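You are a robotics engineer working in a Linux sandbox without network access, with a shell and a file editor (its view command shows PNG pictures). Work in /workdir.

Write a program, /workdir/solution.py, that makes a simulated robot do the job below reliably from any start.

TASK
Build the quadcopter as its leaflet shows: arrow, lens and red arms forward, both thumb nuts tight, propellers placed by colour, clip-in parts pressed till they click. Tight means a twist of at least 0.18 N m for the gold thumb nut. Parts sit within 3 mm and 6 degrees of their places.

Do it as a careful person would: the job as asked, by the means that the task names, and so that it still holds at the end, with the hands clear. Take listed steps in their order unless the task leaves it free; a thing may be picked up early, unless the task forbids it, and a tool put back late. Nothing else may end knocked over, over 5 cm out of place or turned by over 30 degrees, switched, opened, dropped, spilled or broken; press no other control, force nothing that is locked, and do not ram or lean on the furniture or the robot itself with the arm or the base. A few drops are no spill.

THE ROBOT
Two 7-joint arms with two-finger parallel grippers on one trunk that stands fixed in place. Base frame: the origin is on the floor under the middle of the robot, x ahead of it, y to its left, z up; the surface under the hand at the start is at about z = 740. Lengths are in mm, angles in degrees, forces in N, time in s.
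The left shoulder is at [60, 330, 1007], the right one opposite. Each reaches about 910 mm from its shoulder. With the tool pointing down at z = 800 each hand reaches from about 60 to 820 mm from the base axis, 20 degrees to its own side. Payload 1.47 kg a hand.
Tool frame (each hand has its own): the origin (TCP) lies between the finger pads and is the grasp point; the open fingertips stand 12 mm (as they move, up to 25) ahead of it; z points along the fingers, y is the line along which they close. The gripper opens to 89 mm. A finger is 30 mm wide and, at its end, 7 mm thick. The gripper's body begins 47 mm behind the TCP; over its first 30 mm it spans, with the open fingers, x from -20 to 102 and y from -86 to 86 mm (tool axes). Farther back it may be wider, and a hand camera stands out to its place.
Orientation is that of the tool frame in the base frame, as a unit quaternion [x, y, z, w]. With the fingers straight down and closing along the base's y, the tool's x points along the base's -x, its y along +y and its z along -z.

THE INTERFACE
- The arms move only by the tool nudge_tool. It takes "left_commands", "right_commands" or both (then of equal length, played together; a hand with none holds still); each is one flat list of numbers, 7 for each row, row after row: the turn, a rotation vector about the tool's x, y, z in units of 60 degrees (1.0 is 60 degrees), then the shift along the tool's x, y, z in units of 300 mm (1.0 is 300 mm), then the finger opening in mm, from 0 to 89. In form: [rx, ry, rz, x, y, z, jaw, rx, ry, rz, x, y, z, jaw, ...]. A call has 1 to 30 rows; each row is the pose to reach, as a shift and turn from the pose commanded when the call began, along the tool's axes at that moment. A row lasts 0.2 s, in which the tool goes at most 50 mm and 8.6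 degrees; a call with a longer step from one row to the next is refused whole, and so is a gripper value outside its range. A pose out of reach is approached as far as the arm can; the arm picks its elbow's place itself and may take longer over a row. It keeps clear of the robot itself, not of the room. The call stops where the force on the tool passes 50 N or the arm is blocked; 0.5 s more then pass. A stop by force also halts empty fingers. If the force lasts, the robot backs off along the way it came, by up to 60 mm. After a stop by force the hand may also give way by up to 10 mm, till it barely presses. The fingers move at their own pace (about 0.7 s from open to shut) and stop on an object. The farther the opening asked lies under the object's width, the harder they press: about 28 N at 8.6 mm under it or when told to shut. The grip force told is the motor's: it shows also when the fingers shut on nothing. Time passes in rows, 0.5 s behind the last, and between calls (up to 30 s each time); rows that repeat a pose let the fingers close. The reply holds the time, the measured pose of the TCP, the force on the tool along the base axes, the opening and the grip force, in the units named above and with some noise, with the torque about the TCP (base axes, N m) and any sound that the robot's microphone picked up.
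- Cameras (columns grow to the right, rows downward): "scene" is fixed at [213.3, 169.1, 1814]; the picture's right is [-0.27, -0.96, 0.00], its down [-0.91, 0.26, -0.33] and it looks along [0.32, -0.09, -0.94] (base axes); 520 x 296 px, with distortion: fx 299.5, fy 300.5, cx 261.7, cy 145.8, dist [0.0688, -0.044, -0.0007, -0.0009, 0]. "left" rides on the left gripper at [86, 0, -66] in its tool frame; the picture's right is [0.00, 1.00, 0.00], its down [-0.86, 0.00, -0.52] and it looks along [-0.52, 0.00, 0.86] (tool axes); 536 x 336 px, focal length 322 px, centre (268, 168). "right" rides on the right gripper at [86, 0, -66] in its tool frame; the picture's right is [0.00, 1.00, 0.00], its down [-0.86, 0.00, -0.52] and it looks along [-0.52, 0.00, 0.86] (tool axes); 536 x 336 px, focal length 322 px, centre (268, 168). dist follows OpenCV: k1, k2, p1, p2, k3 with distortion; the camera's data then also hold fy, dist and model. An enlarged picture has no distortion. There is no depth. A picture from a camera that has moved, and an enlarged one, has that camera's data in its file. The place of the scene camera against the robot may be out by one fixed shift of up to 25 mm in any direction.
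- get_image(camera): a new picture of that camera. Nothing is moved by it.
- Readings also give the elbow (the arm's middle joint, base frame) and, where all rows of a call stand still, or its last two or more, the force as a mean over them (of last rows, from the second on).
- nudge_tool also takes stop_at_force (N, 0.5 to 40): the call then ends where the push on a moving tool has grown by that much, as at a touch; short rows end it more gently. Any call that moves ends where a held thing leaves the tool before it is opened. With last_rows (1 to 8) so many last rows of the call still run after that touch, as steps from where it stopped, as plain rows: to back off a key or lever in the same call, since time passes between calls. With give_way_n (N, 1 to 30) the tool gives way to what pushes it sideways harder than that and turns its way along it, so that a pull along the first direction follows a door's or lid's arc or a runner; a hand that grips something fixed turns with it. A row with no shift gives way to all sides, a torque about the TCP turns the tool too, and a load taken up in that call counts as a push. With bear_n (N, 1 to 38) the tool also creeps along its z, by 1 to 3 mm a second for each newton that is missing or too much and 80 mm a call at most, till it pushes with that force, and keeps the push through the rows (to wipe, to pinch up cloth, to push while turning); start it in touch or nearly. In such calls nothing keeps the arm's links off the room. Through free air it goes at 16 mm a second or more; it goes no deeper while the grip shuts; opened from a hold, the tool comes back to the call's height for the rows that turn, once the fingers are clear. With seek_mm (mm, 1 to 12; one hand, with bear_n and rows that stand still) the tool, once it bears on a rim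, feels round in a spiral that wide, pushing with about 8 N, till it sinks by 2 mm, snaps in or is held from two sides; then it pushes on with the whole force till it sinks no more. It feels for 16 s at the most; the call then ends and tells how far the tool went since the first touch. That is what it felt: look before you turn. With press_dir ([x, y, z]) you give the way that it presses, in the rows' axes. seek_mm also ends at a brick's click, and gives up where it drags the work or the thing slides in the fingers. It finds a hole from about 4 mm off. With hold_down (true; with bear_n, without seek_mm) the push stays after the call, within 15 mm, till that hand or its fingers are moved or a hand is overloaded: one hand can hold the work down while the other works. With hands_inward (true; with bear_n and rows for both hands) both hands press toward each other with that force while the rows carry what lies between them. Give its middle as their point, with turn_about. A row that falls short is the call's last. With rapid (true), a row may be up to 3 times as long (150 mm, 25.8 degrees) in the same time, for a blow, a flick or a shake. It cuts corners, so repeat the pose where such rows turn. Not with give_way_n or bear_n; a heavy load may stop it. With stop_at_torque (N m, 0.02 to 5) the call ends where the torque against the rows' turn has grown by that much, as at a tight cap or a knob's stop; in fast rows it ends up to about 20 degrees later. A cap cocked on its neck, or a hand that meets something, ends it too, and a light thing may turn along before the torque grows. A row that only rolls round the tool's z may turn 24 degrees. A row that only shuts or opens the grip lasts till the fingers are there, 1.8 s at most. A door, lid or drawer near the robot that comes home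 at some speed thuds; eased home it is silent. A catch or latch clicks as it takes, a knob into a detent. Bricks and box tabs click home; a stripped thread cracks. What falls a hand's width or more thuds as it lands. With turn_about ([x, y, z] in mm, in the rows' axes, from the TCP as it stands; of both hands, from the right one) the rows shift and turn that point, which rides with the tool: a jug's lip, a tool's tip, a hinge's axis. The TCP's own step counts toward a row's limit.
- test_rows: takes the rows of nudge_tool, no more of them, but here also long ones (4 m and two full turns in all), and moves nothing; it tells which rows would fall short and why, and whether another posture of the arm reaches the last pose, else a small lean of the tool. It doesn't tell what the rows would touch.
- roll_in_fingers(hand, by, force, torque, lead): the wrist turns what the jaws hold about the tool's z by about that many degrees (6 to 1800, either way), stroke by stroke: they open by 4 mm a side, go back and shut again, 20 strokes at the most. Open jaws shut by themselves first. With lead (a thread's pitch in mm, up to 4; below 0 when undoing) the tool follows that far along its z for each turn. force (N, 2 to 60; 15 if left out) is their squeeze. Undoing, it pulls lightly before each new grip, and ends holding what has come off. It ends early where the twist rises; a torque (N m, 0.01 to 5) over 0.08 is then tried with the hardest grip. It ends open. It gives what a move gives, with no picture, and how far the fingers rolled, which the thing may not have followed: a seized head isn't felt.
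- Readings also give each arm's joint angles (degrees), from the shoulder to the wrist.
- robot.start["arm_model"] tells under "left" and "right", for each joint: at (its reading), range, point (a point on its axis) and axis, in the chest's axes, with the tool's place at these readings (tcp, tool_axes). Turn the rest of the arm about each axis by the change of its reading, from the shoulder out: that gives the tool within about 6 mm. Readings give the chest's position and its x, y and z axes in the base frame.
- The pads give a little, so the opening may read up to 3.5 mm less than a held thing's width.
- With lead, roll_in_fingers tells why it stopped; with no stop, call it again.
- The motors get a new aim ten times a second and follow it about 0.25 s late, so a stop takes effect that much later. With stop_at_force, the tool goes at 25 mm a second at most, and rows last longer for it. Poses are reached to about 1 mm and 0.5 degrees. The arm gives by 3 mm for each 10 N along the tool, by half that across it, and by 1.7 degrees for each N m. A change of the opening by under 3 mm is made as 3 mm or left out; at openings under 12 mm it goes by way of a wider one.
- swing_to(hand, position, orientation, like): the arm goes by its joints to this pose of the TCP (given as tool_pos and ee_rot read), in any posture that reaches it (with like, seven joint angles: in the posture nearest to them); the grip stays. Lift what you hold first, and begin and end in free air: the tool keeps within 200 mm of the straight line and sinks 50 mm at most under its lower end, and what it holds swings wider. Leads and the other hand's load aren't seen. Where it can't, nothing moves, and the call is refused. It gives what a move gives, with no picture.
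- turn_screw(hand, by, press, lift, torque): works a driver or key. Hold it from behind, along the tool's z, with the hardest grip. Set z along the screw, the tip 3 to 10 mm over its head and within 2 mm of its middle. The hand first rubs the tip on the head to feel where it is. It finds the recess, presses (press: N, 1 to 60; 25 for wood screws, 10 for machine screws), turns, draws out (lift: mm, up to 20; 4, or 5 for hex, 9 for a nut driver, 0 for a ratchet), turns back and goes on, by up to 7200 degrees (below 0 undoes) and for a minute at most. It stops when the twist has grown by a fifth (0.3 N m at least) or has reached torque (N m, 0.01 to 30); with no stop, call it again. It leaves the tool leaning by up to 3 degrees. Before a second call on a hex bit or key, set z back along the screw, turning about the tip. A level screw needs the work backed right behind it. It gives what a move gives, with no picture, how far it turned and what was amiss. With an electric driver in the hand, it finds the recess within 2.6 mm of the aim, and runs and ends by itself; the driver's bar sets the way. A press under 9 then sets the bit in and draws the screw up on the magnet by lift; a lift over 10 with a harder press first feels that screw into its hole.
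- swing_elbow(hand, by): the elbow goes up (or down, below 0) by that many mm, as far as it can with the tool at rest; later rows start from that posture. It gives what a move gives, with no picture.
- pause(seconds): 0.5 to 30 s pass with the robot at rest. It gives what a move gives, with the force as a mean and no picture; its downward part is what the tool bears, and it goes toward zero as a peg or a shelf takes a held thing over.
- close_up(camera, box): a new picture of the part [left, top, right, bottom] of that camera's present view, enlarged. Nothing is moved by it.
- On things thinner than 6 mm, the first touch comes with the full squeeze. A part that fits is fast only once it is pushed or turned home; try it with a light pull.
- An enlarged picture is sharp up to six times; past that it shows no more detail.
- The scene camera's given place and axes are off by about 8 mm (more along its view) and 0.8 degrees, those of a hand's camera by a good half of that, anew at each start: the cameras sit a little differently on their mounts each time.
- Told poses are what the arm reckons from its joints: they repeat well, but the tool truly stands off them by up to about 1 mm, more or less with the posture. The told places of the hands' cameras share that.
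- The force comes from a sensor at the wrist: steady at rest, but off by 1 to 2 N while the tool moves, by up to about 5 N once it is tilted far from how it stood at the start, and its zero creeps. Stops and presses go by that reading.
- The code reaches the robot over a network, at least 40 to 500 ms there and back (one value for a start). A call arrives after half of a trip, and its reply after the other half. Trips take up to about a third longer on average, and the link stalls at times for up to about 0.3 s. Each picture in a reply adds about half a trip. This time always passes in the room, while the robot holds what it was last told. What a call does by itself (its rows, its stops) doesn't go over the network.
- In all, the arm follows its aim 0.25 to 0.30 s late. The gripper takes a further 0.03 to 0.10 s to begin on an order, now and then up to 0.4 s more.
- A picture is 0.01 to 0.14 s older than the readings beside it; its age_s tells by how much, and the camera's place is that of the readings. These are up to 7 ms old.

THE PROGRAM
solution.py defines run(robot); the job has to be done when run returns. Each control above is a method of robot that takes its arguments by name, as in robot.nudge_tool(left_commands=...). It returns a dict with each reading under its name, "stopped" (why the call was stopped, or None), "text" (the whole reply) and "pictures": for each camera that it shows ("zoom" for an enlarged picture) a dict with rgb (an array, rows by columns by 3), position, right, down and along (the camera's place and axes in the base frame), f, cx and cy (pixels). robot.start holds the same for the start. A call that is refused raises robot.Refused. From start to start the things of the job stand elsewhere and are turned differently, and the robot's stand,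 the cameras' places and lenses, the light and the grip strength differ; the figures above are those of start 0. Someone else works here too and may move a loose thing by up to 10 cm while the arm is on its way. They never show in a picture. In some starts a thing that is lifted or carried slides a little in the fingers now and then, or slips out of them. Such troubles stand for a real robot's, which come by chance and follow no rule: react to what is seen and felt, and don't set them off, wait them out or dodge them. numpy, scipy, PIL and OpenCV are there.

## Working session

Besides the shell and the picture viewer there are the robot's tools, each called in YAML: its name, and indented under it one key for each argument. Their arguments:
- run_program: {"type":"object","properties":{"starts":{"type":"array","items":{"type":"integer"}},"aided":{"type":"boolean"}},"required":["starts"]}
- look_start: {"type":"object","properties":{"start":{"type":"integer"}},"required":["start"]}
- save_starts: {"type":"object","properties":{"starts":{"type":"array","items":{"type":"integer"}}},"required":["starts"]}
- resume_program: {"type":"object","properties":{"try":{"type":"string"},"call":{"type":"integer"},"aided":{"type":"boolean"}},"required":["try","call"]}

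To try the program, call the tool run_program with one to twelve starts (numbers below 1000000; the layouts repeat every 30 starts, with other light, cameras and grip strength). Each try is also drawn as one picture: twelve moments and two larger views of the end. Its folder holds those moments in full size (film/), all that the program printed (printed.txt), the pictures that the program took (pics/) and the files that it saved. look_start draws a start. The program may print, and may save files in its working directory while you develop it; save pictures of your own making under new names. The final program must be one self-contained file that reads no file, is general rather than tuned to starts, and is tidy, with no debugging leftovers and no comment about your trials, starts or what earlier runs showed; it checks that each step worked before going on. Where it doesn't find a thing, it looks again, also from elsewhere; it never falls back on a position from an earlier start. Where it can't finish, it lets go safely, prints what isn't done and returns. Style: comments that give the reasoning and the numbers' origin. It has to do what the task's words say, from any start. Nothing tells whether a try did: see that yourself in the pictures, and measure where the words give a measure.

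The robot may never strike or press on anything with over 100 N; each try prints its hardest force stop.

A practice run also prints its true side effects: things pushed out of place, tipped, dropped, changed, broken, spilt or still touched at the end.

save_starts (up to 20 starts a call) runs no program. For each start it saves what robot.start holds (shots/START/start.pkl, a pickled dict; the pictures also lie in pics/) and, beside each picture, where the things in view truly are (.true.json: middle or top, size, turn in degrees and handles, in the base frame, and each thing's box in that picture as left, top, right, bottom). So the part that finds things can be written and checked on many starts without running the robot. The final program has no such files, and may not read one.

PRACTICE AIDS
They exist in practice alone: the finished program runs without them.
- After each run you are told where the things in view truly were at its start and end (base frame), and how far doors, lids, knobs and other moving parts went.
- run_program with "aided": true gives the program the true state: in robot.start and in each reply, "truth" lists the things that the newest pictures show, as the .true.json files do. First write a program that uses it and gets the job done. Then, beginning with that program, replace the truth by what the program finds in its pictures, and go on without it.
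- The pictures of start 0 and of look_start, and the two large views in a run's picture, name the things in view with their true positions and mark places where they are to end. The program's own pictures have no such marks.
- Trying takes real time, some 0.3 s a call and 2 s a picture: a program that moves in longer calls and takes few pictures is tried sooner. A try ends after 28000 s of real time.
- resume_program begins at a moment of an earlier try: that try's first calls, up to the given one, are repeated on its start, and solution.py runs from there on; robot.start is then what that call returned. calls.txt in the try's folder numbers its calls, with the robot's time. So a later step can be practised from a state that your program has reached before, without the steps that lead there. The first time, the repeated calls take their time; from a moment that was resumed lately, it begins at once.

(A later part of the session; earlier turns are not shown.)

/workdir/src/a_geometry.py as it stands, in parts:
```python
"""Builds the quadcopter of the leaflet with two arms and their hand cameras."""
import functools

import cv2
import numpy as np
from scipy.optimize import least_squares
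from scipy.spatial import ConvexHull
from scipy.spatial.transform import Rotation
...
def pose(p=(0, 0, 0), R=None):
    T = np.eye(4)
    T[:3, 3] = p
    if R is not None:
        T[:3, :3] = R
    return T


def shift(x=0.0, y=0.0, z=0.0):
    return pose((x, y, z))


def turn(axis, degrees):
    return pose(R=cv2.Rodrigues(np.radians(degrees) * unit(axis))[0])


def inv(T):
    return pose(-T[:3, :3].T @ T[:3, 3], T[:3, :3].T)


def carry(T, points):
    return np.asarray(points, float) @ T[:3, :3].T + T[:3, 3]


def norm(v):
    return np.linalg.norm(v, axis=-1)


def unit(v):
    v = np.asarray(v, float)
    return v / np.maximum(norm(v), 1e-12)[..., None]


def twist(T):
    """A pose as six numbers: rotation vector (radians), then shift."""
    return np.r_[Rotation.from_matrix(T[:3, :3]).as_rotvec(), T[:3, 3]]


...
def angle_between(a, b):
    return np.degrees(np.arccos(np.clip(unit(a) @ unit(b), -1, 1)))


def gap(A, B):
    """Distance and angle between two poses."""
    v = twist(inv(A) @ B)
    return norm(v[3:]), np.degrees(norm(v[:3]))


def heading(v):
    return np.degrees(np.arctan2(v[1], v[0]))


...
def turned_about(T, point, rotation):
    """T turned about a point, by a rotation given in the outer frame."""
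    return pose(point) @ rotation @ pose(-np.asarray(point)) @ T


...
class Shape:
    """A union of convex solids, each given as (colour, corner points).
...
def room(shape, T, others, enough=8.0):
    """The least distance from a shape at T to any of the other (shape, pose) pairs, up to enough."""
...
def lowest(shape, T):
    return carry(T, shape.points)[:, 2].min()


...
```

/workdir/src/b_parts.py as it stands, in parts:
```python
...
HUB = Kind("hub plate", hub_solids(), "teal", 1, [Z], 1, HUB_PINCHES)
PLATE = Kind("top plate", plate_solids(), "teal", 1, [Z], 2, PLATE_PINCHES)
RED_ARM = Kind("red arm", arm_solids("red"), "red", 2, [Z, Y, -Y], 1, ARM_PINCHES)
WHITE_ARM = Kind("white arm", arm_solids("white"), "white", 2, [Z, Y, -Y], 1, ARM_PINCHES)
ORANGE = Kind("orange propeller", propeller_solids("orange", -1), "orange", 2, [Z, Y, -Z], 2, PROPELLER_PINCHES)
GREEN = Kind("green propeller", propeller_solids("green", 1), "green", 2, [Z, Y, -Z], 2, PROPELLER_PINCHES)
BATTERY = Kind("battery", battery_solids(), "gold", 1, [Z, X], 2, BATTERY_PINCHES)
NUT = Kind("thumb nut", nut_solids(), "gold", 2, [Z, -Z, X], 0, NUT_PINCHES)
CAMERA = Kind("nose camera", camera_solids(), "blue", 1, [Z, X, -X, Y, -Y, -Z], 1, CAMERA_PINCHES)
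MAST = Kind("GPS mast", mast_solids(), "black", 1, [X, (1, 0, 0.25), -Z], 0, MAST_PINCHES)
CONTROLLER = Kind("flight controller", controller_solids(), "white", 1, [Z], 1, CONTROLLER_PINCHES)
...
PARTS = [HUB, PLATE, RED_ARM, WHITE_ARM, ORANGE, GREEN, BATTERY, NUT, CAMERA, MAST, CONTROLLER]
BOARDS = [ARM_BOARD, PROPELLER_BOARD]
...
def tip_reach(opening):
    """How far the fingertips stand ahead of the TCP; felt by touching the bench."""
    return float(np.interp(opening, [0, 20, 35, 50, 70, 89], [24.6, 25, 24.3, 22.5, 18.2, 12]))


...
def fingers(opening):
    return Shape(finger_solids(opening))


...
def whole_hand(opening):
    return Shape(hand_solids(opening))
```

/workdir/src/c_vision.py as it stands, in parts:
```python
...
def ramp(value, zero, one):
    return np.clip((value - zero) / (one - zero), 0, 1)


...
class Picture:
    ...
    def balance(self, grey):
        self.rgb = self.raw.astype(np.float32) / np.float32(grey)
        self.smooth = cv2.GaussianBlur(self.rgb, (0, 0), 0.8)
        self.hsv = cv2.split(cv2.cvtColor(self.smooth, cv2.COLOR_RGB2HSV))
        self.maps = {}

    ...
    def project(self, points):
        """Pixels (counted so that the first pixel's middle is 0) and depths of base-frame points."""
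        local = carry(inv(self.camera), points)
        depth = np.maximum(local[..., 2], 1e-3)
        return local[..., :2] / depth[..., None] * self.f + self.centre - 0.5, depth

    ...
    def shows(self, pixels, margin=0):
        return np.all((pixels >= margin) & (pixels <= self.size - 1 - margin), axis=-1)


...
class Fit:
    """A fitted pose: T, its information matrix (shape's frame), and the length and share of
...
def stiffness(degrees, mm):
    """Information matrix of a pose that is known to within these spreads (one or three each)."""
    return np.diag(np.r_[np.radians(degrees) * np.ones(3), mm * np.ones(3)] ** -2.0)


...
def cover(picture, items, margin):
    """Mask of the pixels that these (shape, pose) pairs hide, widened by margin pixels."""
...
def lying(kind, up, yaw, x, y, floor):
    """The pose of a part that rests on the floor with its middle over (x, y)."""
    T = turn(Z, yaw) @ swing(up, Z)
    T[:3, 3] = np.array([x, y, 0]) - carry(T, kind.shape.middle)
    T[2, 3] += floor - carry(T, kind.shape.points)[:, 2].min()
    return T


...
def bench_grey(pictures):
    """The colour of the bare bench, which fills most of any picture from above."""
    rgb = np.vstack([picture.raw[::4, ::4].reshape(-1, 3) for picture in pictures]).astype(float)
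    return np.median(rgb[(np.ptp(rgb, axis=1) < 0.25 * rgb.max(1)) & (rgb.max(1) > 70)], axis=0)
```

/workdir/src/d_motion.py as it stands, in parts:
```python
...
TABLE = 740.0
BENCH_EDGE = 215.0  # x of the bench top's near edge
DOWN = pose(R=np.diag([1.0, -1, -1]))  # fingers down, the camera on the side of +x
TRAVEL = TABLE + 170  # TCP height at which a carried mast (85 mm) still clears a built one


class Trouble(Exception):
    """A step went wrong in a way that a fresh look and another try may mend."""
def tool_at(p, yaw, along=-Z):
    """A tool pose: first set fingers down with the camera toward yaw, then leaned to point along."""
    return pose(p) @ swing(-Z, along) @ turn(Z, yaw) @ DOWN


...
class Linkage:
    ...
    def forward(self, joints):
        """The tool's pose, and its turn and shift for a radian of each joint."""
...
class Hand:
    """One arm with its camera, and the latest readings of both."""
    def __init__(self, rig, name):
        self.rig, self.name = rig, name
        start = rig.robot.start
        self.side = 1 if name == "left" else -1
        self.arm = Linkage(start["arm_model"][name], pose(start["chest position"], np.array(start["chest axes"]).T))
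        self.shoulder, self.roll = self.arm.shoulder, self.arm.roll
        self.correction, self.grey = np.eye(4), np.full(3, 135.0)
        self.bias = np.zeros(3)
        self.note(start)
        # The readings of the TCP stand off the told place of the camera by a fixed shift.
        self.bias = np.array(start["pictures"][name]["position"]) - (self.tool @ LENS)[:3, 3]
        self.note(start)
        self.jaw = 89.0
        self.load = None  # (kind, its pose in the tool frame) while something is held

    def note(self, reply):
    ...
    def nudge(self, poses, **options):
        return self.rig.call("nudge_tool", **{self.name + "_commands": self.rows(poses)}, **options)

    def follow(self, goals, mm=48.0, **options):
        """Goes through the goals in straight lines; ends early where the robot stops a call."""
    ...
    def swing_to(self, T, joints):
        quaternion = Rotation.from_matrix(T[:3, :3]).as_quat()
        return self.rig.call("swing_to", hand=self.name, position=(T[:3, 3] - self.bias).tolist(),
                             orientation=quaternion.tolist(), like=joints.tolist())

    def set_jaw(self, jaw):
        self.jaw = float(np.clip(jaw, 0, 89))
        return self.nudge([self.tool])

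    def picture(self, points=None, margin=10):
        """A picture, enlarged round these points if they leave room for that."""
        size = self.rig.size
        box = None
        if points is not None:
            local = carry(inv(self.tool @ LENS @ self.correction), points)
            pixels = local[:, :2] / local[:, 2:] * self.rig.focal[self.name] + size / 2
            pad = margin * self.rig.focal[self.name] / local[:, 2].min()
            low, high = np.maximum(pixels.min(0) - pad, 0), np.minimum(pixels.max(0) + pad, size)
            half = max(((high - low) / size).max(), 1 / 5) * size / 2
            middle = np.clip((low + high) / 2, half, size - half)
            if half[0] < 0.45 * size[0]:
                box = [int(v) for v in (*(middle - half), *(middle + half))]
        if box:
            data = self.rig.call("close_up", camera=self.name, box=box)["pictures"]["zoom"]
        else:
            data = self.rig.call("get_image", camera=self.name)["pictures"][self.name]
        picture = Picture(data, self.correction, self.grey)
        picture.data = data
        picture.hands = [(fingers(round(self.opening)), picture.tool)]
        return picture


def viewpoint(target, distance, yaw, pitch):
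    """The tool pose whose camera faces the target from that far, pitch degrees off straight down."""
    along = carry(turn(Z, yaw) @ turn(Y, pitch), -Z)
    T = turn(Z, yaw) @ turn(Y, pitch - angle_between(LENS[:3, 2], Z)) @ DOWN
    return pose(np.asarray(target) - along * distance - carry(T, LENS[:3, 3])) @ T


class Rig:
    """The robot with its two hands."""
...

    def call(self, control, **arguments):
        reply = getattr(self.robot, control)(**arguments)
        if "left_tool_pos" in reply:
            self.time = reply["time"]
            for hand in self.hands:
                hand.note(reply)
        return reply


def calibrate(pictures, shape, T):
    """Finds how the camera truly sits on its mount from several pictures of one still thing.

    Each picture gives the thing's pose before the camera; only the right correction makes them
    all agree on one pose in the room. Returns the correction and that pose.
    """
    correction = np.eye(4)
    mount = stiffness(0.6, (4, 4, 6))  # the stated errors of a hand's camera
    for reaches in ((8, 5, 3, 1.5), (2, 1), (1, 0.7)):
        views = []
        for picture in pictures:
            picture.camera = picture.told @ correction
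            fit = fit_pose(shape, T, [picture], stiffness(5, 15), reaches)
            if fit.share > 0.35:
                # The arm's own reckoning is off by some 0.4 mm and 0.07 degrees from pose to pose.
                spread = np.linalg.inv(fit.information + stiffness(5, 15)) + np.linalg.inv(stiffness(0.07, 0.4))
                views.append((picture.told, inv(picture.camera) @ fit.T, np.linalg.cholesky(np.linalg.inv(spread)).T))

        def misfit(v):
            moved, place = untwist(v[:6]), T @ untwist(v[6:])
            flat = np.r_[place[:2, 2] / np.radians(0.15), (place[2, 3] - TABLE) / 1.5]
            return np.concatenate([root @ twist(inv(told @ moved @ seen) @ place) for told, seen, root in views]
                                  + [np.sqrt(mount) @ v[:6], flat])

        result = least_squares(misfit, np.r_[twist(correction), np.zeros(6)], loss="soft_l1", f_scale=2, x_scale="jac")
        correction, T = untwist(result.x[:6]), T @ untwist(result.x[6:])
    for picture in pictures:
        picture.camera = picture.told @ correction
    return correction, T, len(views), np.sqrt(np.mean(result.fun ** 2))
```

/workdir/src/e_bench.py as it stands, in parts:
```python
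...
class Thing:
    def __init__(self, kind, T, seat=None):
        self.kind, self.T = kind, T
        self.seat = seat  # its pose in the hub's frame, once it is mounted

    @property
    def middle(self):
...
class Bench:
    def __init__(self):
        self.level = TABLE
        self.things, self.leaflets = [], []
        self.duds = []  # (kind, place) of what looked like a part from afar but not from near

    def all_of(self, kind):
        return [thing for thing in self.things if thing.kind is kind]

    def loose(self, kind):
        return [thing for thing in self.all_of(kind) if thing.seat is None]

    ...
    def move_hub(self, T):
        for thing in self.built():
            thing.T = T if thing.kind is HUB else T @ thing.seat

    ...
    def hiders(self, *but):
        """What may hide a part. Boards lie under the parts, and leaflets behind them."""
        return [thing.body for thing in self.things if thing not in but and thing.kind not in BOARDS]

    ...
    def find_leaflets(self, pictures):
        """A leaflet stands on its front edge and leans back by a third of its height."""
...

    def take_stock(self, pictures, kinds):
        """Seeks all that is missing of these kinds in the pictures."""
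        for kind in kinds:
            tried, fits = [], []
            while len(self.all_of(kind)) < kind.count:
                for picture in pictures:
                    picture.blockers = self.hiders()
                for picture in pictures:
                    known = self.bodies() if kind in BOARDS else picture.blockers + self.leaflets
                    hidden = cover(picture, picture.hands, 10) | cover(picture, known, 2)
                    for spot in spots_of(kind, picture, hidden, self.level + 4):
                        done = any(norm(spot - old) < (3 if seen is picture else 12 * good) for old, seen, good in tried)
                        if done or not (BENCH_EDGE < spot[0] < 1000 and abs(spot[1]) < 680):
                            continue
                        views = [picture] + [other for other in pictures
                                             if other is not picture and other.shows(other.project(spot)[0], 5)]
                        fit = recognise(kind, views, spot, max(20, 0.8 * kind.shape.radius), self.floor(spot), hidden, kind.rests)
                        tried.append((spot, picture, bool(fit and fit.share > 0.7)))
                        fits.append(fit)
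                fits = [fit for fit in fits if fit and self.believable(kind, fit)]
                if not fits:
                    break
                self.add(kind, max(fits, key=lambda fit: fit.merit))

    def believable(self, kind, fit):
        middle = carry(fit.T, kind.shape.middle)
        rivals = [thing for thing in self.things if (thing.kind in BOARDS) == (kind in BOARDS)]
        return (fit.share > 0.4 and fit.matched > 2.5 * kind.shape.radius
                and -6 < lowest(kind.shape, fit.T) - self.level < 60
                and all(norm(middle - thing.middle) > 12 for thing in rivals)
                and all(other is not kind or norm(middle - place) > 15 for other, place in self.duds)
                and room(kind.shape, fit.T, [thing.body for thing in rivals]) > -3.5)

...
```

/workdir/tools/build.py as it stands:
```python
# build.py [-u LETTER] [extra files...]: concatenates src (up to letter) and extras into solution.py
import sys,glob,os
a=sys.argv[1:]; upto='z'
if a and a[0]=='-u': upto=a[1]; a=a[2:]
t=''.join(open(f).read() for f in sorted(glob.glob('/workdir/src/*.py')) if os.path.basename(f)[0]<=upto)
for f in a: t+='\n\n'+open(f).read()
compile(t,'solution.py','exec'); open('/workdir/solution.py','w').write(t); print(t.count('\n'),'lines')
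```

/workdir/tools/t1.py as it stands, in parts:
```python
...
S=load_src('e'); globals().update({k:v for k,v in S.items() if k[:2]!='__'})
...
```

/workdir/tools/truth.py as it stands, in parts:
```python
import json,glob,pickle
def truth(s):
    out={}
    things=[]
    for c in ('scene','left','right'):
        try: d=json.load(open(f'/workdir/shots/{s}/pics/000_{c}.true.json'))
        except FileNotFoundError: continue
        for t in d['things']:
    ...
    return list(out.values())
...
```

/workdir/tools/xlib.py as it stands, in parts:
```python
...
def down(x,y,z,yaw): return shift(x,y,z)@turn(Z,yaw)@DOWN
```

run_program:
  starts: [2,3,5,7,11,13]

```text
start 2: the program ran to its end; ended at 52 s after 36 calls; force stops 0; side effects: none; picture: runs/012_start2/film.png
truly, at the start (base frame, mm): quadcopter hub plate middle [475.0, -100.0, 764.0], turned 176.0 degrees; red motor arm middle [416.0, 162.0, 766.0], turned 99.0 degrees; red motor arm middle [654.0, 271.0, 779.0], turned 88.0 degrees; white motor arm middle [622.0, 313.0, 770.0], turned 93.0 degrees; white motor arm middle [710.0, 269.0, 779.0], turned 88.0 degrees; top plate middle [821.0, 298.0, 763.0], turned 105.0 degrees; orange push-on propeller middle [442.0, -326.0, 748.0], turned -42.0 degrees; green push-on propeller middle [601.0, -238.0, 748.0], turned -173.0 degrees; orange push-on propeller middle [667.0, -355.0, 761.0], turned -2.0 degrees; green push-on propeller middle [567.0, -351.0, 761.0], turned -2.0 degrees; flight controller middle [480.0, -427.0, 753.0], turned 82.0 degrees; gold thumb nut middle [715.0, -331.0, 759.0], turned 22.0 degrees; gold thumb nut middle [714.0, -440.0, 759.0], turned 163.0 degrees; clip-in battery middle [743.0, -248.0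, 758.0], turned -51.0 degrees; nose camera middle [769.0, -57.0, 755.0], turned -177.0 degrees; gps mast middle [732.0, -536.0, 762.0], turned 41.0 degrees
truly, at the end (base frame, mm): quadcopter hub plate middle [475.0, -100.0, 764.0], turned 176.0 degrees; red motor arm middle [416.0, 162.0, 766.0], turned 99.0 degrees; red motor arm middle [654.0, 271.0, 779.0], turned 88.0 degrees; white motor arm middle [622.0, 313.0, 770.0], turned 93.0 degrees; white motor arm middle [710.0, 269.0, 779.0], turned 88.0 degrees; top plate middle [821.0, 298.0, 763.0], turned 105.0 degrees; orange push-on propeller middle [442.0, -326.0, 748.0], turned -42.0 degrees; green push-on propeller middle [601.0, -238.0, 748.0], turned -173.0 degrees; orange push-on propeller middle [667.0, -355.0, 761.0], turned -2.0 degrees; green push-on propeller middle [567.0, -351.0, 761.0], turned -2.0 degrees; flight controller middle [480.0, -427.0, 753.0], turned 82.0 degrees; gold thumb nut middle [715.0, -331.0, 759.0], turned 22.0 degrees; gold thumb nut middle [714.0, -440.0, 759.0], turned 163.0 degrees; clip-in battery middle [743.0, -248.0, 758.0], turned -51.0 degrees; nose camera middle [769.0, -57.0, 755.0], turned -177.0 degrees; gps mast middle [732.0, -536.0, 762.0], turned 41.0 degrees

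start 3: the program crashed; ended at 14 s after 7 calls; force stops 0; side effects: none; picture: runs/012_start3/film.png
truly, at the start (base frame, mm): quadcopter hub plate middle [622.0, 68.0, 764.0], turned -20.0 degrees; red motor arm middle [484.0, 324.0, 766.0], turned 97.0 degrees; red motor arm middle [686.0, 400.0, 779.0], turned 95.0 degrees; white motor arm middle [600.0, 224.0, 766.0], turned 2.0 degrees; white motor arm middle [741.0, 405.0, 779.0], turned 95.0 degrees; top plate middle [849.0, 452.0, 763.0], turned 20.0 degrees; orange push-on propeller middle [427.0, -184.0, 747.0], turned 44.0 degrees; green push-on propeller middle [607.0, -225.0, 761.0], turned 0.0 degrees; orange push-on propeller middle [657.0, -225.0, 761.0], turned 0.0 degrees; green push-on propeller middle [557.0, -225.0, 761.0], turned 0.0 degrees; flight controller middle [760.0, -397.0, 748.0], turned -77.0 degrees; gold thumb nut middle [721.0, -222.0, 759.0], turned 147.0 degrees; gold thumb nut middle [712.0, -285.0, 759.0], turned 90.0 degrees; clip-in battery middle [489.0, -281.0, 761.0], turned -100.0 degrees; nose camera middle [739.0, -106.0, 754.0], turned -34.0 degrees; gps mast middle [894.0, -214.0, 762.0], turned 70.0 degrees
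truly, at the end (base frame, mm): quadcopter hub plate middle [622.0, 68.0, 764.0], turned -20.0 degrees; red motor arm middle [484.0, 324.0, 766.0], turned 97.0 degrees; red motor arm middle [686.0, 400.0, 779.0], turned 95.0 degrees; white motor arm middle [600.0, 224.0, 766.0], turned 2.0 degrees; white motor arm middle [741.0, 405.0, 779.0], turned 95.0 degrees; top plate middle [849.0, 452.0, 763.0], turned 20.0 degrees; orange push-on propeller middle [427.0, -184.0, 747.0], turned 44.0 degrees; green push-on propeller middle [607.0, -225.0, 761.0], turned 0.0 degrees; orange push-on propeller middle [657.0, -225.0, 761.0], turned 0.0 degrees; green push-on propeller middle [557.0, -225.0, 761.0], turned 0.0 degrees; flight controller middle [760.0, -397.0, 748.0], turned -77.0 degrees; gold thumb nut middle [721.0, -222.0, 759.0], turned 147.0 degrees; gold thumb nut middle [712.0, -285.0, 759.0], turned 90.0 degrees; clip-in battery middle [489.0, -281.0, 761.0], turned -100.0 degrees; nose camera middle [739.0, -106.0, 754.0], turned -34.0 degrees; gps mast middle [894.0, -214.0, 762.0], turned 70.0 degrees
Traceback (most recent call last):
  File "solution.py", line 1200, in run
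    H=calib(h,b.hub.T); b.move_hub(H)
  File "solution.py", line 1108, in calib
    p=view(h,HUB,T,d,roll,pitch); pics.append(p)
  File "solution.py", line 1103, in view
    travel(h,viewpoint(m,dist,heading(m-h.shoulder)+roll,pitch))
    ~~~~~~^^^^^^^^^^^^^^^^^^^^^^^^^^^^^^^^^^^^^^^^^^^^^^^^^^^^^^
  File "solution.py", line 1093, in travel
    if q is None: raise Trouble('no posture '+show(G))
                  ^^^^^^^^^^^^^^^^^^^^^^^^^^^^^^^^^^^^
<run_path>.Trouble: no posture p[636.69  23.3  990.71] yaw -74.6 tilt 170.9

start 5: the program crashed; ended at 20 s after 14 calls; force stops 0; side effects: none; picture: runs/012_start5/film.png
truly, at the start (base frame, mm): quadcopter hub plate middle [559.0, 141.0, 764.0], turned 1.0 degrees; red motor arm middle [352.0, 244.0, 766.0], turned 105.0 degrees; red motor arm middle [671.0, 425.0, 779.0], turned 81.0 degrees; white motor arm middle [615.0, 434.0, 779.0], turned 81.0 degrees; white motor arm middle [709.0, 349.0, 776.0], turned -97.0 degrees; top plate middle [893.0, 432.0, 757.0], turned -53.0 degrees; orange push-on propeller middle [423.0, -123.0, 747.0], turned -24.0 degrees; green push-on propeller middle [623.0, -255.0, 761.0], turned -8.0 degrees; orange push-on propeller middle [673.0, -262.0, 761.0], turned -8.0 degrees; green push-on propeller middle [561.0, -96.0, 747.0], turned -101.0 degrees; flight controller middle [723.0, 3.0, 748.0], turned 180.0 degrees; gold thumb nut middle [728.0, -234.0, 759.0], turned 175.0 degrees; gold thumb nut middle [719.0, -329.0, 759.0], turned 82.0 degrees; clip-in battery middle [713.0, -111.0, 753.0], turned 89.0 degrees; nose camera middle [702.0, 183.0, 755.0], turned 82.0 degrees; gps mast middle [569.0, -229.0, 770.0], turned 154.0 degrees
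truly, at the end (base frame, mm): quadcopter hub plate middle [559.0, 141.0, 764.0], turned 1.0 degrees; red motor arm middle [352.0, 244.0, 766.0], turned 105.0 degrees; red motor arm middle [671.0, 425.0, 779.0], turned 81.0 degrees; white motor arm middle [615.0, 434.0, 779.0], turned 81.0 degrees; white motor arm middle [709.0, 349.0, 776.0], turned -97.0 degrees; top plate middle [893.0, 432.0, 757.0], turned -53.0 degrees; orange push-on propeller middle [423.0, -123.0, 747.0], turned -24.0 degrees; green push-on propeller middle [623.0, -255.0, 761.0], turned -8.0 degrees; orange push-on propeller middle [673.0, -262.0, 761.0], turned -8.0 degrees; green push-on propeller middle [561.0, -96.0, 747.0], turned -101.0 degrees; flight controller middle [723.0, 3.0, 748.0], turned 180.0 degrees; gold thumb nut middle [728.0, -234.0, 759.0], turned 175.0 degrees; gold thumb nut middle [719.0, -329.0, 759.0], turned 82.0 degrees; clip-in battery middle [713.0, -111.0, 753.0], turned 89.0 degrees; nose camera middle [702.0, 183.0, 755.0], turned 82.0 degrees; gps mast middle [569.0, -229.0, 770.0], turned 154.0 degrees
Traceback (most recent call last):
  File "solution.py", line 1200, in run
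    H=calib(h,b.hub.T); b.move_hub(H)
  File "solution.py", line 1108, in calib
    p=view(h,HUB,T,d,roll,pitch); pics.append(p)
  File "solution.py", line 1103, in view
    travel(h,viewpoint(m,dist,heading(m-h.shoulder)+roll,pitch))
    ~~~~~~^^^^^^^^^^^^^^^^^^^^^^^^^^^^^^^^^^^^^^^^^^^^^^^^^^^^^^
  File "solution.py", line 1093, in travel
    if q is None: raise Trouble('no posture '+show(G))
                  ^^^^^^^^^^^^^^^^^^^^^^^^^^^^^^^^^^^^
<run_path>.Trouble: no posture p[ 548.29  182.49 1080.22] yaw 103.3 tilt 163.9

start 7: the program crashed; ended at 13 s after 7 calls; force stops 0; side effects: none; picture: runs/012_start7/film.png
truly, at the start (base frame, mm): quadcopter hub plate middle [537.0, -11.0, 764.0], turned 88.0 degrees; red motor arm middle [458.0, 187.0, 766.0], turned -105.0 degrees; red motor arm middle [682.0, 338.0, 779.0], turned 93.0 degrees; white motor arm middle [626.0, 335.0, 779.0], turned 93.0 degrees; white motor arm middle [738.0, 341.0, 779.0], turned 93.0 degrees; top plate middle [904.0, 347.0, 757.0], turned -73.0 degrees; orange push-on propeller middle [460.0, -167.0, 749.0], turned 87.0 degrees; green push-on propeller middle [607.0, -275.0, 761.0], turned 0.0 degrees; orange push-on propeller middle [657.0, -275.0, 761.0], turned 0.0 degrees; green push-on propeller middle [578.0, -139.0, 747.0], turned 83.0 degrees; flight controller middle [894.0, -315.0, 748.0], turned 97.0 degrees; gold thumb nut middle [712.0, -277.0, 759.0], turned 90.0 degrees; gold thumb nut middle [712.0, -335.0, 759.0], turned 90.0 degrees; clip-in battery middle [717.0, -189.0, 761.0], turned 63.0 degrees; nose camera middle [745.0, 52.0, 755.0], turned -108.0 degrees; gps mast middle [787.0, -436.0, 762.0], turned -1.0 degrees
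truly, at the end (base frame, mm): quadcopter hub plate middle [537.0, -11.0, 764.0], turned 88.0 degrees; red motor arm middle [458.0, 187.0, 766.0], turned -105.0 degrees; red motor arm middle [682.0, 338.0, 779.0], turned 93.0 degrees; white motor arm middle [626.0, 335.0, 779.0], turned 93.0 degrees; white motor arm middle [738.0, 341.0, 779.0], turned 93.0 degrees; top plate middle [904.0, 347.0, 757.0], turned -73.0 degrees; orange push-on propeller middle [460.0, -167.0, 749.0], turned 87.0 degrees; green push-on propeller middle [607.0, -275.0, 761.0], turned 0.0 degrees; orange push-on propeller middle [657.0, -275.0, 761.0], turned 0.0 degrees; green push-on propeller middle [578.0, -139.0, 747.0], turned 83.0 degrees; flight controller middle [894.0, -315.0, 748.0], turned 97.0 degrees; gold thumb nut middle [712.0, -277.0, 759.0], turned 90.0 degrees; gold thumb nut middle [712.0, -335.0, 759.0], turned 90.0 degrees; clip-in battery middle [717.0, -189.0, 761.0], turned 63.0 degrees; nose camera middle [745.0, 52.0, 755.0], turned -108.0 degrees; gps mast middle [787.0, -436.0, 762.0], turned -1.0 degrees
Traceback (most recent call last):
  File "solution.py", line 1200, in run
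    H=calib(h,b.hub.T); b.move_hub(H)
              ^^^^^
  File "solution.py", line 982, in hub
    return self.all_of(HUB)[0]
           ~~~~~~~~~~~~~~~~^^^
IndexError: list index out of range

start 11: the program ran to its end; ended at 64 s after 37 calls; force stops 0; side effects: none; picture: runs/012_start11/film.png
truly, at the start (base frame, mm): quadcopter hub plate middle [417.0, -9.0, 764.0], turned -30.0 degrees; red motor arm middle [413.0, 219.0, 771.0], turned 61.0 degrees; red motor arm middle [662.0, 51.0, 766.0], turned 172.0 degrees; white motor arm middle [516.0, 243.0, 779.0], turned 94.0 degrees; white motor arm middle [628.0, 250.0, 779.0], turned 94.0 degrees; top plate middle [754.0, 287.0, 762.0], turned 22.0 degrees; orange push-on propeller middle [464.0, -342.0, 749.0], turned -177.0 degrees; green push-on propeller middle [607.0, -375.0, 761.0], turned 0.0 degrees; orange push-on propeller middle [655.0, -412.0, 757.0], turned 5.0 degrees; green push-on propeller middle [557.0, -375.0, 761.0], turned 0.0 degrees; flight controller middle [707.0, -278.0, 754.0], turned -78.0 degrees; gold thumb nut middle [758.0, -415.0, 759.0], turned -131.0 degrees; gold thumb nut middle [712.0, -435.0, 759.0], turned 90.0 degrees; clip-in battery middle [608.0, -118.0, 753.0], turned 6.0 degrees; nose camera middle [761.0, -523.0, 755.0], turned 108.0 degrees; gps mast middle [697.0, -161.0, 762.0], turned -80.0 degrees
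truly, at the end (base frame, mm): quadcopter hub plate middle [417.0, -9.0, 764.0], turned -30.0 degrees; red motor arm middle [413.0, 219.0, 771.0], turned 61.0 degrees; red motor arm middle [662.0, 51.0, 766.0], turned 172.0 degrees; white motor arm middle [516.0, 243.0, 779.0], turned 94.0 degrees; white motor arm middle [628.0, 250.0, 779.0], turned 94.0 degrees; top plate middle [754.0, 287.0, 762.0], turned 22.0 degrees; orange push-on propeller middle [464.0, -342.0, 749.0], turned -177.0 degrees; green push-on propeller middle [607.0, -375.0, 761.0], turned 0.0 degrees; orange push-on propeller middle [655.0, -412.0, 757.0], turned 5.0 degrees; green push-on propeller middle [557.0, -375.0, 761.0], turned 0.0 degrees; flight controller middle [707.0, -278.0, 754.0], turned -78.0 degrees; gold thumb nut middle [758.0, -415.0, 759.0], turned -131.0 degrees; gold thumb nut middle [712.0, -435.0, 759.0], turned 90.0 degrees; clip-in battery middle [608.0, -118.0, 753.0], turned 6.0 degrees; nose camera middle [761.0, -523.0, 755.0], turned 108.0 degrees; gps mast middle [697.0, -161.0, 762.0], turned -80.0 degrees

start 13: the program crashed; ended at 12 s after 7 calls; force stops 0; side effects: none; picture: runs/012_start13/film.png
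truly, at the start (base frame, mm): quadcopter hub plate middle [604.0, 101.0, 764.0], turned 97.0 degrees; red motor arm middle [329.0, 284.0, 766.0], turned 97.0 degrees; red motor arm middle [635.0, 391.0, 779.0], turned 87.0 degrees; white motor arm middle [573.0, 442.0, 773.0], turned -101.0 degrees; white motor arm middle [616.0, 225.0, 766.0], turned -10.0 degrees; top plate middle [776.0, 444.0, 759.0], turned 160.0 degrees; orange push-on propeller middle [491.0, -118.0, 749.0], turned 23.0 degrees; green push-on propeller middle [607.0, -225.0, 761.0], turned 0.0 degrees; orange push-on propeller middle [657.0, -225.0, 761.0], turned 0.0 degrees; green push-on propeller middle [557.0, -225.0, 761.0], turned 0.0 degrees; flight controller middle [365.0, 101.0, 748.0], turned -72.0 degrees; gold thumb nut middle [712.0, -227.0, 759.0], turned 90.0 degrees; gold thumb nut middle [754.0, -290.0, 759.0], turned 41.0 degrees; clip-in battery middle [712.0, -396.0, 753.0], turned -90.0 degrees; nose camera middle [798.0, -384.0, 755.0], turned -112.0 degrees; gps mast middle [863.0, -258.0, 762.0], turned 74.0 degrees
truly, at the end (base frame, mm): quadcopter hub plate middle [604.0, 101.0, 764.0], turned 97.0 degrees; red motor arm middle [635.0, 391.0, 779.0], turned 87.0 degrees; white motor arm middle [573.0, 442.0, 773.0], turned -101.0 degrees; white motor arm middle [616.0, 225.0, 766.0], turned -10.0 degrees; top plate middle [776.0, 444.0, 759.0], turned 160.0 degrees; orange push-on propeller middle [491.0, -118.0, 749.0], turned 23.0 degrees; green push-on propeller middle [607.0, -225.0, 761.0], turned 0.0 degrees; orange push-on propeller middle [657.0, -225.0, 761.0], turned 0.0 degrees; green push-on propeller middle [557.0, -225.0, 761.0], turned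 0.0 degrees; flight controller middle [365.0, 101.0, 748.0], turned -72.0 degrees; gold thumb nut middle [712.0, -227.0, 759.0], turned 90.0 degrees; gold thumb nut middle [754.0, -290.0, 759.0], turned 41.0 degrees; clip-in battery middle [712.0, -396.0, 753.0], turned -90.0 degrees; nose camera middle [798.0, -384.0, 755.0], turned -112.0 degrees; gps mast middle [863.0, -258.0, 762.0], turned 74.0 degrees; propeller board middle [647.0, -225.0, 754.0], turned -90.0 degrees
Traceback (most recent call last):
  File "solution.py", line 1200, in run
    H=calib(h,b.hub.T); b.move_hub(H)
  File "solution.py", line 1108, in calib
    p=view(h,HUB,T,d,roll,pitch); pics.append(p)
  File "solution.py", line 1103, in view
    travel(h,viewpoint(m,dist,heading(m-h.shoulder)+roll,pitch))
    ~~~~~~^^^^^^^^^^^^^^^^^^^^^^^^^^^^^^^^^^^^^^^^^^^^^^^^^^^^^^
  File "solution.py", line 1093, in travel
    if q is None: raise Trouble('no posture '+show(G))
                  ^^^^^^^^^^^^^^^^^^^^^^^^^^^^^^^^^^^^
<run_path>.Trouble: no posture p[616.92  53.12 987.33] yaw -71.6 tilt 170.9
```

```bash
cd /workdir/tools; export OMP_NUM_THREADS=1; python3 t1.py ../runs/012_start11; python3 t1.py ../runs/012_start2
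```

```text
11 22 arm 26/0.69; prop MISSING; hub 28/0.67; top 31/0.80; red 20/0.70 16/0.71; whit 16/0.66 15/0.60; oran 20/0.96 15/0.77; gree 25/0.87 24/0.87; batt 22/0.78; thum 9/0.89 9/0.93; nose 11/0.98; GPS 19/0.83; flig 15/0.75 [(np.float64(801.0), np.float64(442.0), np.float64(735.0)), (np.float64(802.0), np.float64(18.0), np.float64(132.0)), (np.float64(800.0), np.float64(-278.0), np.float64(-22.0)), (np.float64(760.0), np.float64(-740.0), np.float64(-697.0))]
2 20 arm 21/0.59; prop 27/0.73; hub 30/0.65; top 20/0.77; red 17/0.72 17/0.66; whit 12/0.50 11/0.48; oran 21/0.92 19/0.96; gree 26/0.91 22/0.74(171deg!); batt 18/0.76; thum 14/0.98 10/1.00(172deg!); nose 10/0.65; GPS 16/1.00; flig 10/0.83 [(np.float64(848.0), np.float64(442.0), np.float64(745.0)), (np.float64(846.0), np.float64(-286.0), np.float64(-21.0))]
```

View /workdir/view/m.png

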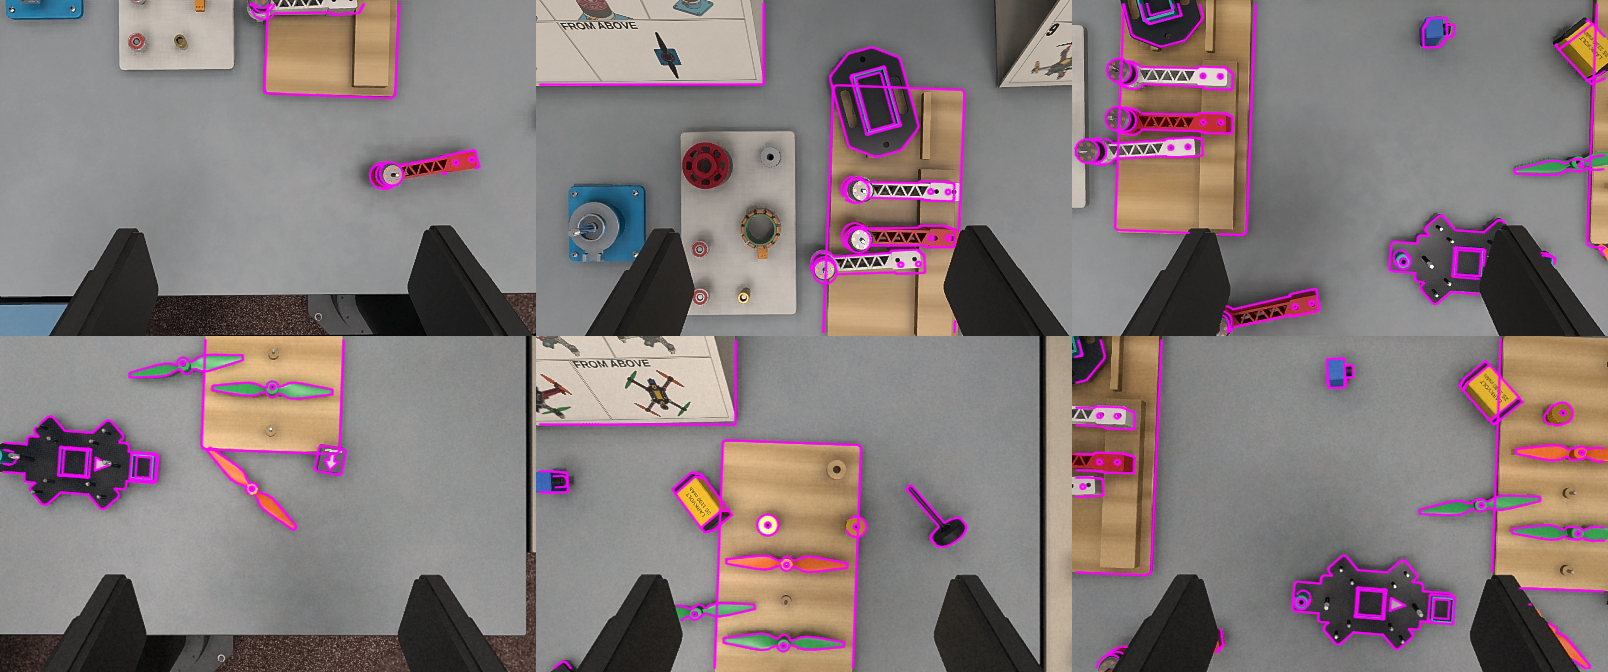

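```bash
cd /workdir; cat > src/f_plans.py <<'EOF'


# ---------------------------------------------------------------------------
# Choosing grasps and places
# ---------------------------------------------------------------------------
CLEAR = 115.0  # nothing on the bench stands higher than this, the built mast (97 mm) included
APPROACH = 55.0  # length of the straight, slow way in to a grasp


class Grasp:
    """A pose of the tool in a part's frame, on one of its pinches."""

    def __init__(self, kind, pinch, T, cost):
        self.kind, self.pinch, self.T, self.cost = kind, pinch, T, cost
        self.shut = whole_hand(round(pinch.width))

    def opening(self, spare):
        return min(89, round(self.pinch.width) + 2 * spare)

    @functools.cached_property
    def fits(self):
        """Whether nothing but the pads would touch the part."""
        return all(room(whole_hand(self.opening(spare)), self.T, [(self.kind.shape, np.eye(4))], 1) > 0.4 for spare in (1, 5))


@functools.lru_cache(maxsize=None)
def grasps_of(kind):
    """All ways to take a kind: each pinch, from all round it, at several depths, either way round."""
    grasps = []
    for pinch in kind.pinches:
        first = -Z if abs(pinch.across[2]) < 0.5 else X
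        for angle in np.arange(0, 360, 7.5):
            along = carry(turn(pinch.across, angle), first)
            half = np.abs(along) @ pinch.half
            for overlap in (15, 11.5, 8.7, 6.5, 5):
                if overlap < 2 * half + 7:
                    p = pinch.middle + along * (overlap - half - tip_reach(pinch.width))
                    grasps += [Grasp(kind, pinch, pose(p, np.c_[np.cross(y, along), y, along]),
                                     pinch.cost + 0.3 * max(0, 12 - overlap)) for y in (pinch.across, -pinch.across)]
    return grasps, np.array([grasp.T for grasp in grasps]), np.array([grasp.cost for grasp in grasps])


def lean_of(T):
    """Degrees by which the fingers of one or many tool poses point away from straight down."""
    return np.degrees(np.arccos(np.clip(-T[..., 2, 2], -1, 1)))


def levelled(kind, T):
    """A round part's pose with its y level, so that one of its pinches closes level."""
    if kind.folds or abs(T[2, 2]) > 0.999:
        return T
    return T @ turn(Z, heading(T[2, :3]))


class Pick:
    """A grasp that a hand can make on a thing where it lies; spare is the gap to each open finger."""

    def __init__(self, hand, thing, grasp, spare, cost):
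        self.hand, self.thing, self.grasp, self.spare, self.cost = hand, thing, grasp, spare, cost


class Planner:
    def __init__(self, rig, bench):
        self.rig, self.bench = rig, bench
        self.failed = []  # tool poses at which a grasp has gone wrong

    def above(self, hand, T, bodies):
        """The pose in free air over T, and its posture; bodies are what the tool carries, itself included."""
        rise = max(0, self.bench.level + CLEAR - min(lowest(shape, T @ local) for shape, local in bodies))
        inward = unit((hand.shoulder - T[:3, 3]) * (1, 1, 0))
        for slant in (0, 0.5, 1, -0.5) if rise else (0,):
            high = pose(rise * (Z + slant * inward)) @ T
            joints = hand.arm.posture(high)
            if joints is not None and all(room(shape, high @ local, self.bench.leaflets) > 5 for shape, local in bodies):
                return high, joints
        return None

    def reaches(self, hand, T, shape):
        """Whether the hand can go to T, back from it along its fingers, and up from either."""
        back = T @ shift(z=-APPROACH)
        return all(hand.arm.posture(P) is not None and self.above(hand, P, [(shape, np.eye(4))]) for P in (T, back))

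    def picks(self, thing, hands, extra=0.0, budget=600):
        """The grasps that can be made on a thing, cheapest first. extra is a further cost for each grasp."""
        thing.T = levelled(thing.kind, thing.T)
        grasps, local, cost = grasps_of(thing.kind)
        tools, lean = thing.T @ local, lean_of(thing.T @ local)
        tips = np.array([tip_reach(grasp.pinch.width) for grasp in grasps])
        corner = tools[:, 2, 3] + tips * tools[:, 2, 2] - 15 * np.abs(tools[:, 2, 0])
        cost = np.where((lean < 80) & (corner > self.bench.floor(thing.middle) - 7), cost + extra + 0.02 * lean, np.inf)
        cost[corner < self.bench.level + 1.5] = np.inf
        for old in self.failed:
            cost += 2.5 * (np.abs(tools - old)[:, :3] @ (1, 1, 1, 0.1) < 0.6).all(1)
        wrists = tools[:, :3, 3] - 250 * tools[:, :3, 2]
        queue = []
        for hand in hands:
            stretch = norm(wrists - hand.shoulder)
            total = np.where(stretch < 722, cost + stretch / 1000, np.inf)
            queue += [(total[i], len(queue) + i, hand, i) for i in np.flatnonzero(np.isfinite(total))]
        queue = [(total, n, hand, grasps[i]) for n, (total, _, hand, i) in enumerate(queue)]
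        heapq.heapify(queue)
        while queue and budget:
            total, n, hand, entry = heapq.heappop(queue)
            if isinstance(entry, Pick):
                yield entry
                continue
            T = thing.T @ entry.T
            if hand.arm.posture(T) is None or not entry.fits:
                continue
            budget -= 1
            least = self.bench.room(entry.shut, T, thing, enough=5)
            for spare in (8, 5, 3) if least > 1.2 else ():
                opened = whole_hand(entry.opening(spare))
                gaps = [self.bench.room(opened, T @ shift(z=-back), thing, enough=5) for back in (0, APPROACH / 2)]
                if min(gaps) > 1.2:
                    if self.reaches(hand, T, opened):
                        # Tight places and a wrist near its end stop cost more; it waits for its turn again.
                        total += 0.25 * (5 - min(gaps + [least])) + 0.15 * (8 - spare) + abs(hand.roll(T)) / 300
                        heapq.heappush(queue, (total, n, hand, Pick(hand, thing, entry, spare, total)))
                    break

    def can_set(self, hand, T, width, *but):
        """Whether the hand can let go of something that wide at T."""
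        shapes = [whole_hand(min(89, round(width) + spare)) for spare in (0, 8)]
        return (hand.arm.posture(T) is not None and all(self.bench.room(shape, T, *but, enough=2) > 0.8 for shape in shapes)
                and self.reaches(hand, T, shapes[1]))

    def seat_for(self, hand, tool, width, seats, *but):
        """Of seats that are all right for a part, the one that suits the hand best; tool is in the part's frame."""
        for seat in sorted(seats, key=lambda seat: abs(hand.roll(self.bench.hub.T @ seat @ tool))):
            if self.can_set(hand, self.bench.hub.T @ seat @ tool, width, *but):
                return seat
        return None

    def mounting_cost(self, step):
        """What each grasp costs when the part is pressed home with it."""
        grasps, local, _ = grasps_of(step.kind)
        lean = lean_of(local)
        firm = np.array([grasp.pinch.firm for grasp in grasps])
        cost = np.where(firm & (lean < step.lean + 1), 0.04 * lean, np.inf)
        if step.kind is MAST:
            # Only a camera on the side of the rod sees the rod's end.
            cost[local[:, 2, 0] > -0.3] = np.inf
        return cost

    def direct(self, thing, step, hands):
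        """A pick after which the part can go straight to its seat."""
        for pick in itertools.islice(self.picks(thing, hands, self.mounting_cost(step)), 60):
            if self.seat_for(pick.hand, pick.grasp.T, pick.grasp.pinch.width, step.seats, thing) is not None:
                return pick
        return None

    def free_spots(self, hand, kind, *but):
        """Places on the bare bench with room for a part and the fingers round it, handiest first."""
        others = self.bench.bodies(*but) + self.bench.kept_free
        taken = cKDTree(np.vstack([carry(T, shape.probes)[:, :2] for shape, T in others] + [np.zeros((1, 2))]))
        spots = np.array([(x, hand.side * y) for x in range(250, 700, 20) for y in range(-200, 520, 20)], float)
        spare = np.minimum(taken.query(spots)[0] - 10, spots[:, 0] - BENCH_EDGE - 15) - kind.shape.radius
        cost = norm(spots - (400, hand.side * 230)) - 5 * np.minimum(spare, 45)
        good = [spots[i] for i in np.argsort(cost) if spare[i] > 5 and self.bench.floor(spots[i]) == self.bench.level]
        chosen = []
        for spot in good:
            if len(chosen) < 4 and all(norm(spot - other) > 70 for other in chosen):
                chosen.append(spot)
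        return chosen

    def rest_for(self, hand, thing, tool, width, rests, step=None):
        """Where the hand can lay a part down, if possible so that it can then go straight to its seat."""
        kind, options = thing.kind, []
        for number, up in enumerate(rests):
            if not kind.folds and abs(up[2]) < 0.99:
                # A round part lies on any side: take the one on which the fingers close level.
                side = unit(np.cross(tool[:3, 1], Z))
                sides = [s * side * np.sqrt(1 - up[2] ** 2) + up[2] * Z for s in (-1, 1)] if side.any() else []
            else:
                sides = [up]
            for up in sides:
                if lean_of(swing(up, Z) @ tool) < 80:
                    for rank, spot in enumerate(self.free_spots(hand, kind, thing)):
                        for yaw in range(0, 360, 30):
                            T = lying(kind, up, yaw, *spot, self.bench.level)
                            options.append((10 * number + rank + abs(hand.roll(T @ tool)) / 180, len(options), T))
        feasible = (T for _, _, T in sorted(options)[:100] if self.can_set(hand, T @ tool, width, thing))
        first, was = None, thing.T
        for T in itertools.islice(feasible, 8 if step else 1):
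            first, thing.T = T if first is None else first, T
            onward = step and self.direct(thing, step, self.rig.hands)
            thing.T = was
            if onward:
                return T
        return first

    def relay(self, thing, step, rests):
        """A pick after which the part can be laid down nearby in one of these rests."""
        _, local, _ = grasps_of(thing.kind)
        lean = np.min([lean_of(swing(up, Z) @ local) for up in rests], axis=0)
        extra = np.where(lean < 80, 0.02 * lean, np.inf) if thing.kind is not MAST else 0.0
        for pick in itertools.islice(self.picks(thing, self.rig.hands, extra), 25):
            if self.rest_for(pick.hand, thing, pick.grasp.T, pick.grasp.pinch.width, rests) is not None:
                return pick
        return None

    def meeting(self, giver, thing, tool, width, step):
        """How the other hand can take a part over: its grasp, and the part's pose in the air."""
        taker = self.rig.other(giver)
        grasps, local, cost = grasps_of(thing.kind)
        # Failing a grasp that mounts the part, one that lays it down the right way up will do.
        cost = cost + np.minimum(self.mounting_cost(step), np.where(lean_of(swing(thing.kind.rests[0], Z) @ local) < 50, 4, np.inf))
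        cost = cost + np.where(local[:, :3, 2] @ tool[:3, 2] < 0.2, 0, np.inf)
        for i in np.argsort(cost)[:150]:
            grasp = grasps[i]
            if np.isinf(cost[i]):
                break
            pairs = ((round(width), grasp.opening(6)), (round(width) + 10, grasp.opening(0)))
            if grasp.fits and all(room(whole_hand(b), grasp.T, [(whole_hand(min(89, a)), tool)], 3) > 1.5 for a, b in pairs):
                T = self.meeting_place(giver, tool, taker, grasp.T)
                if T is not None:
                    return grasp, T
        return None

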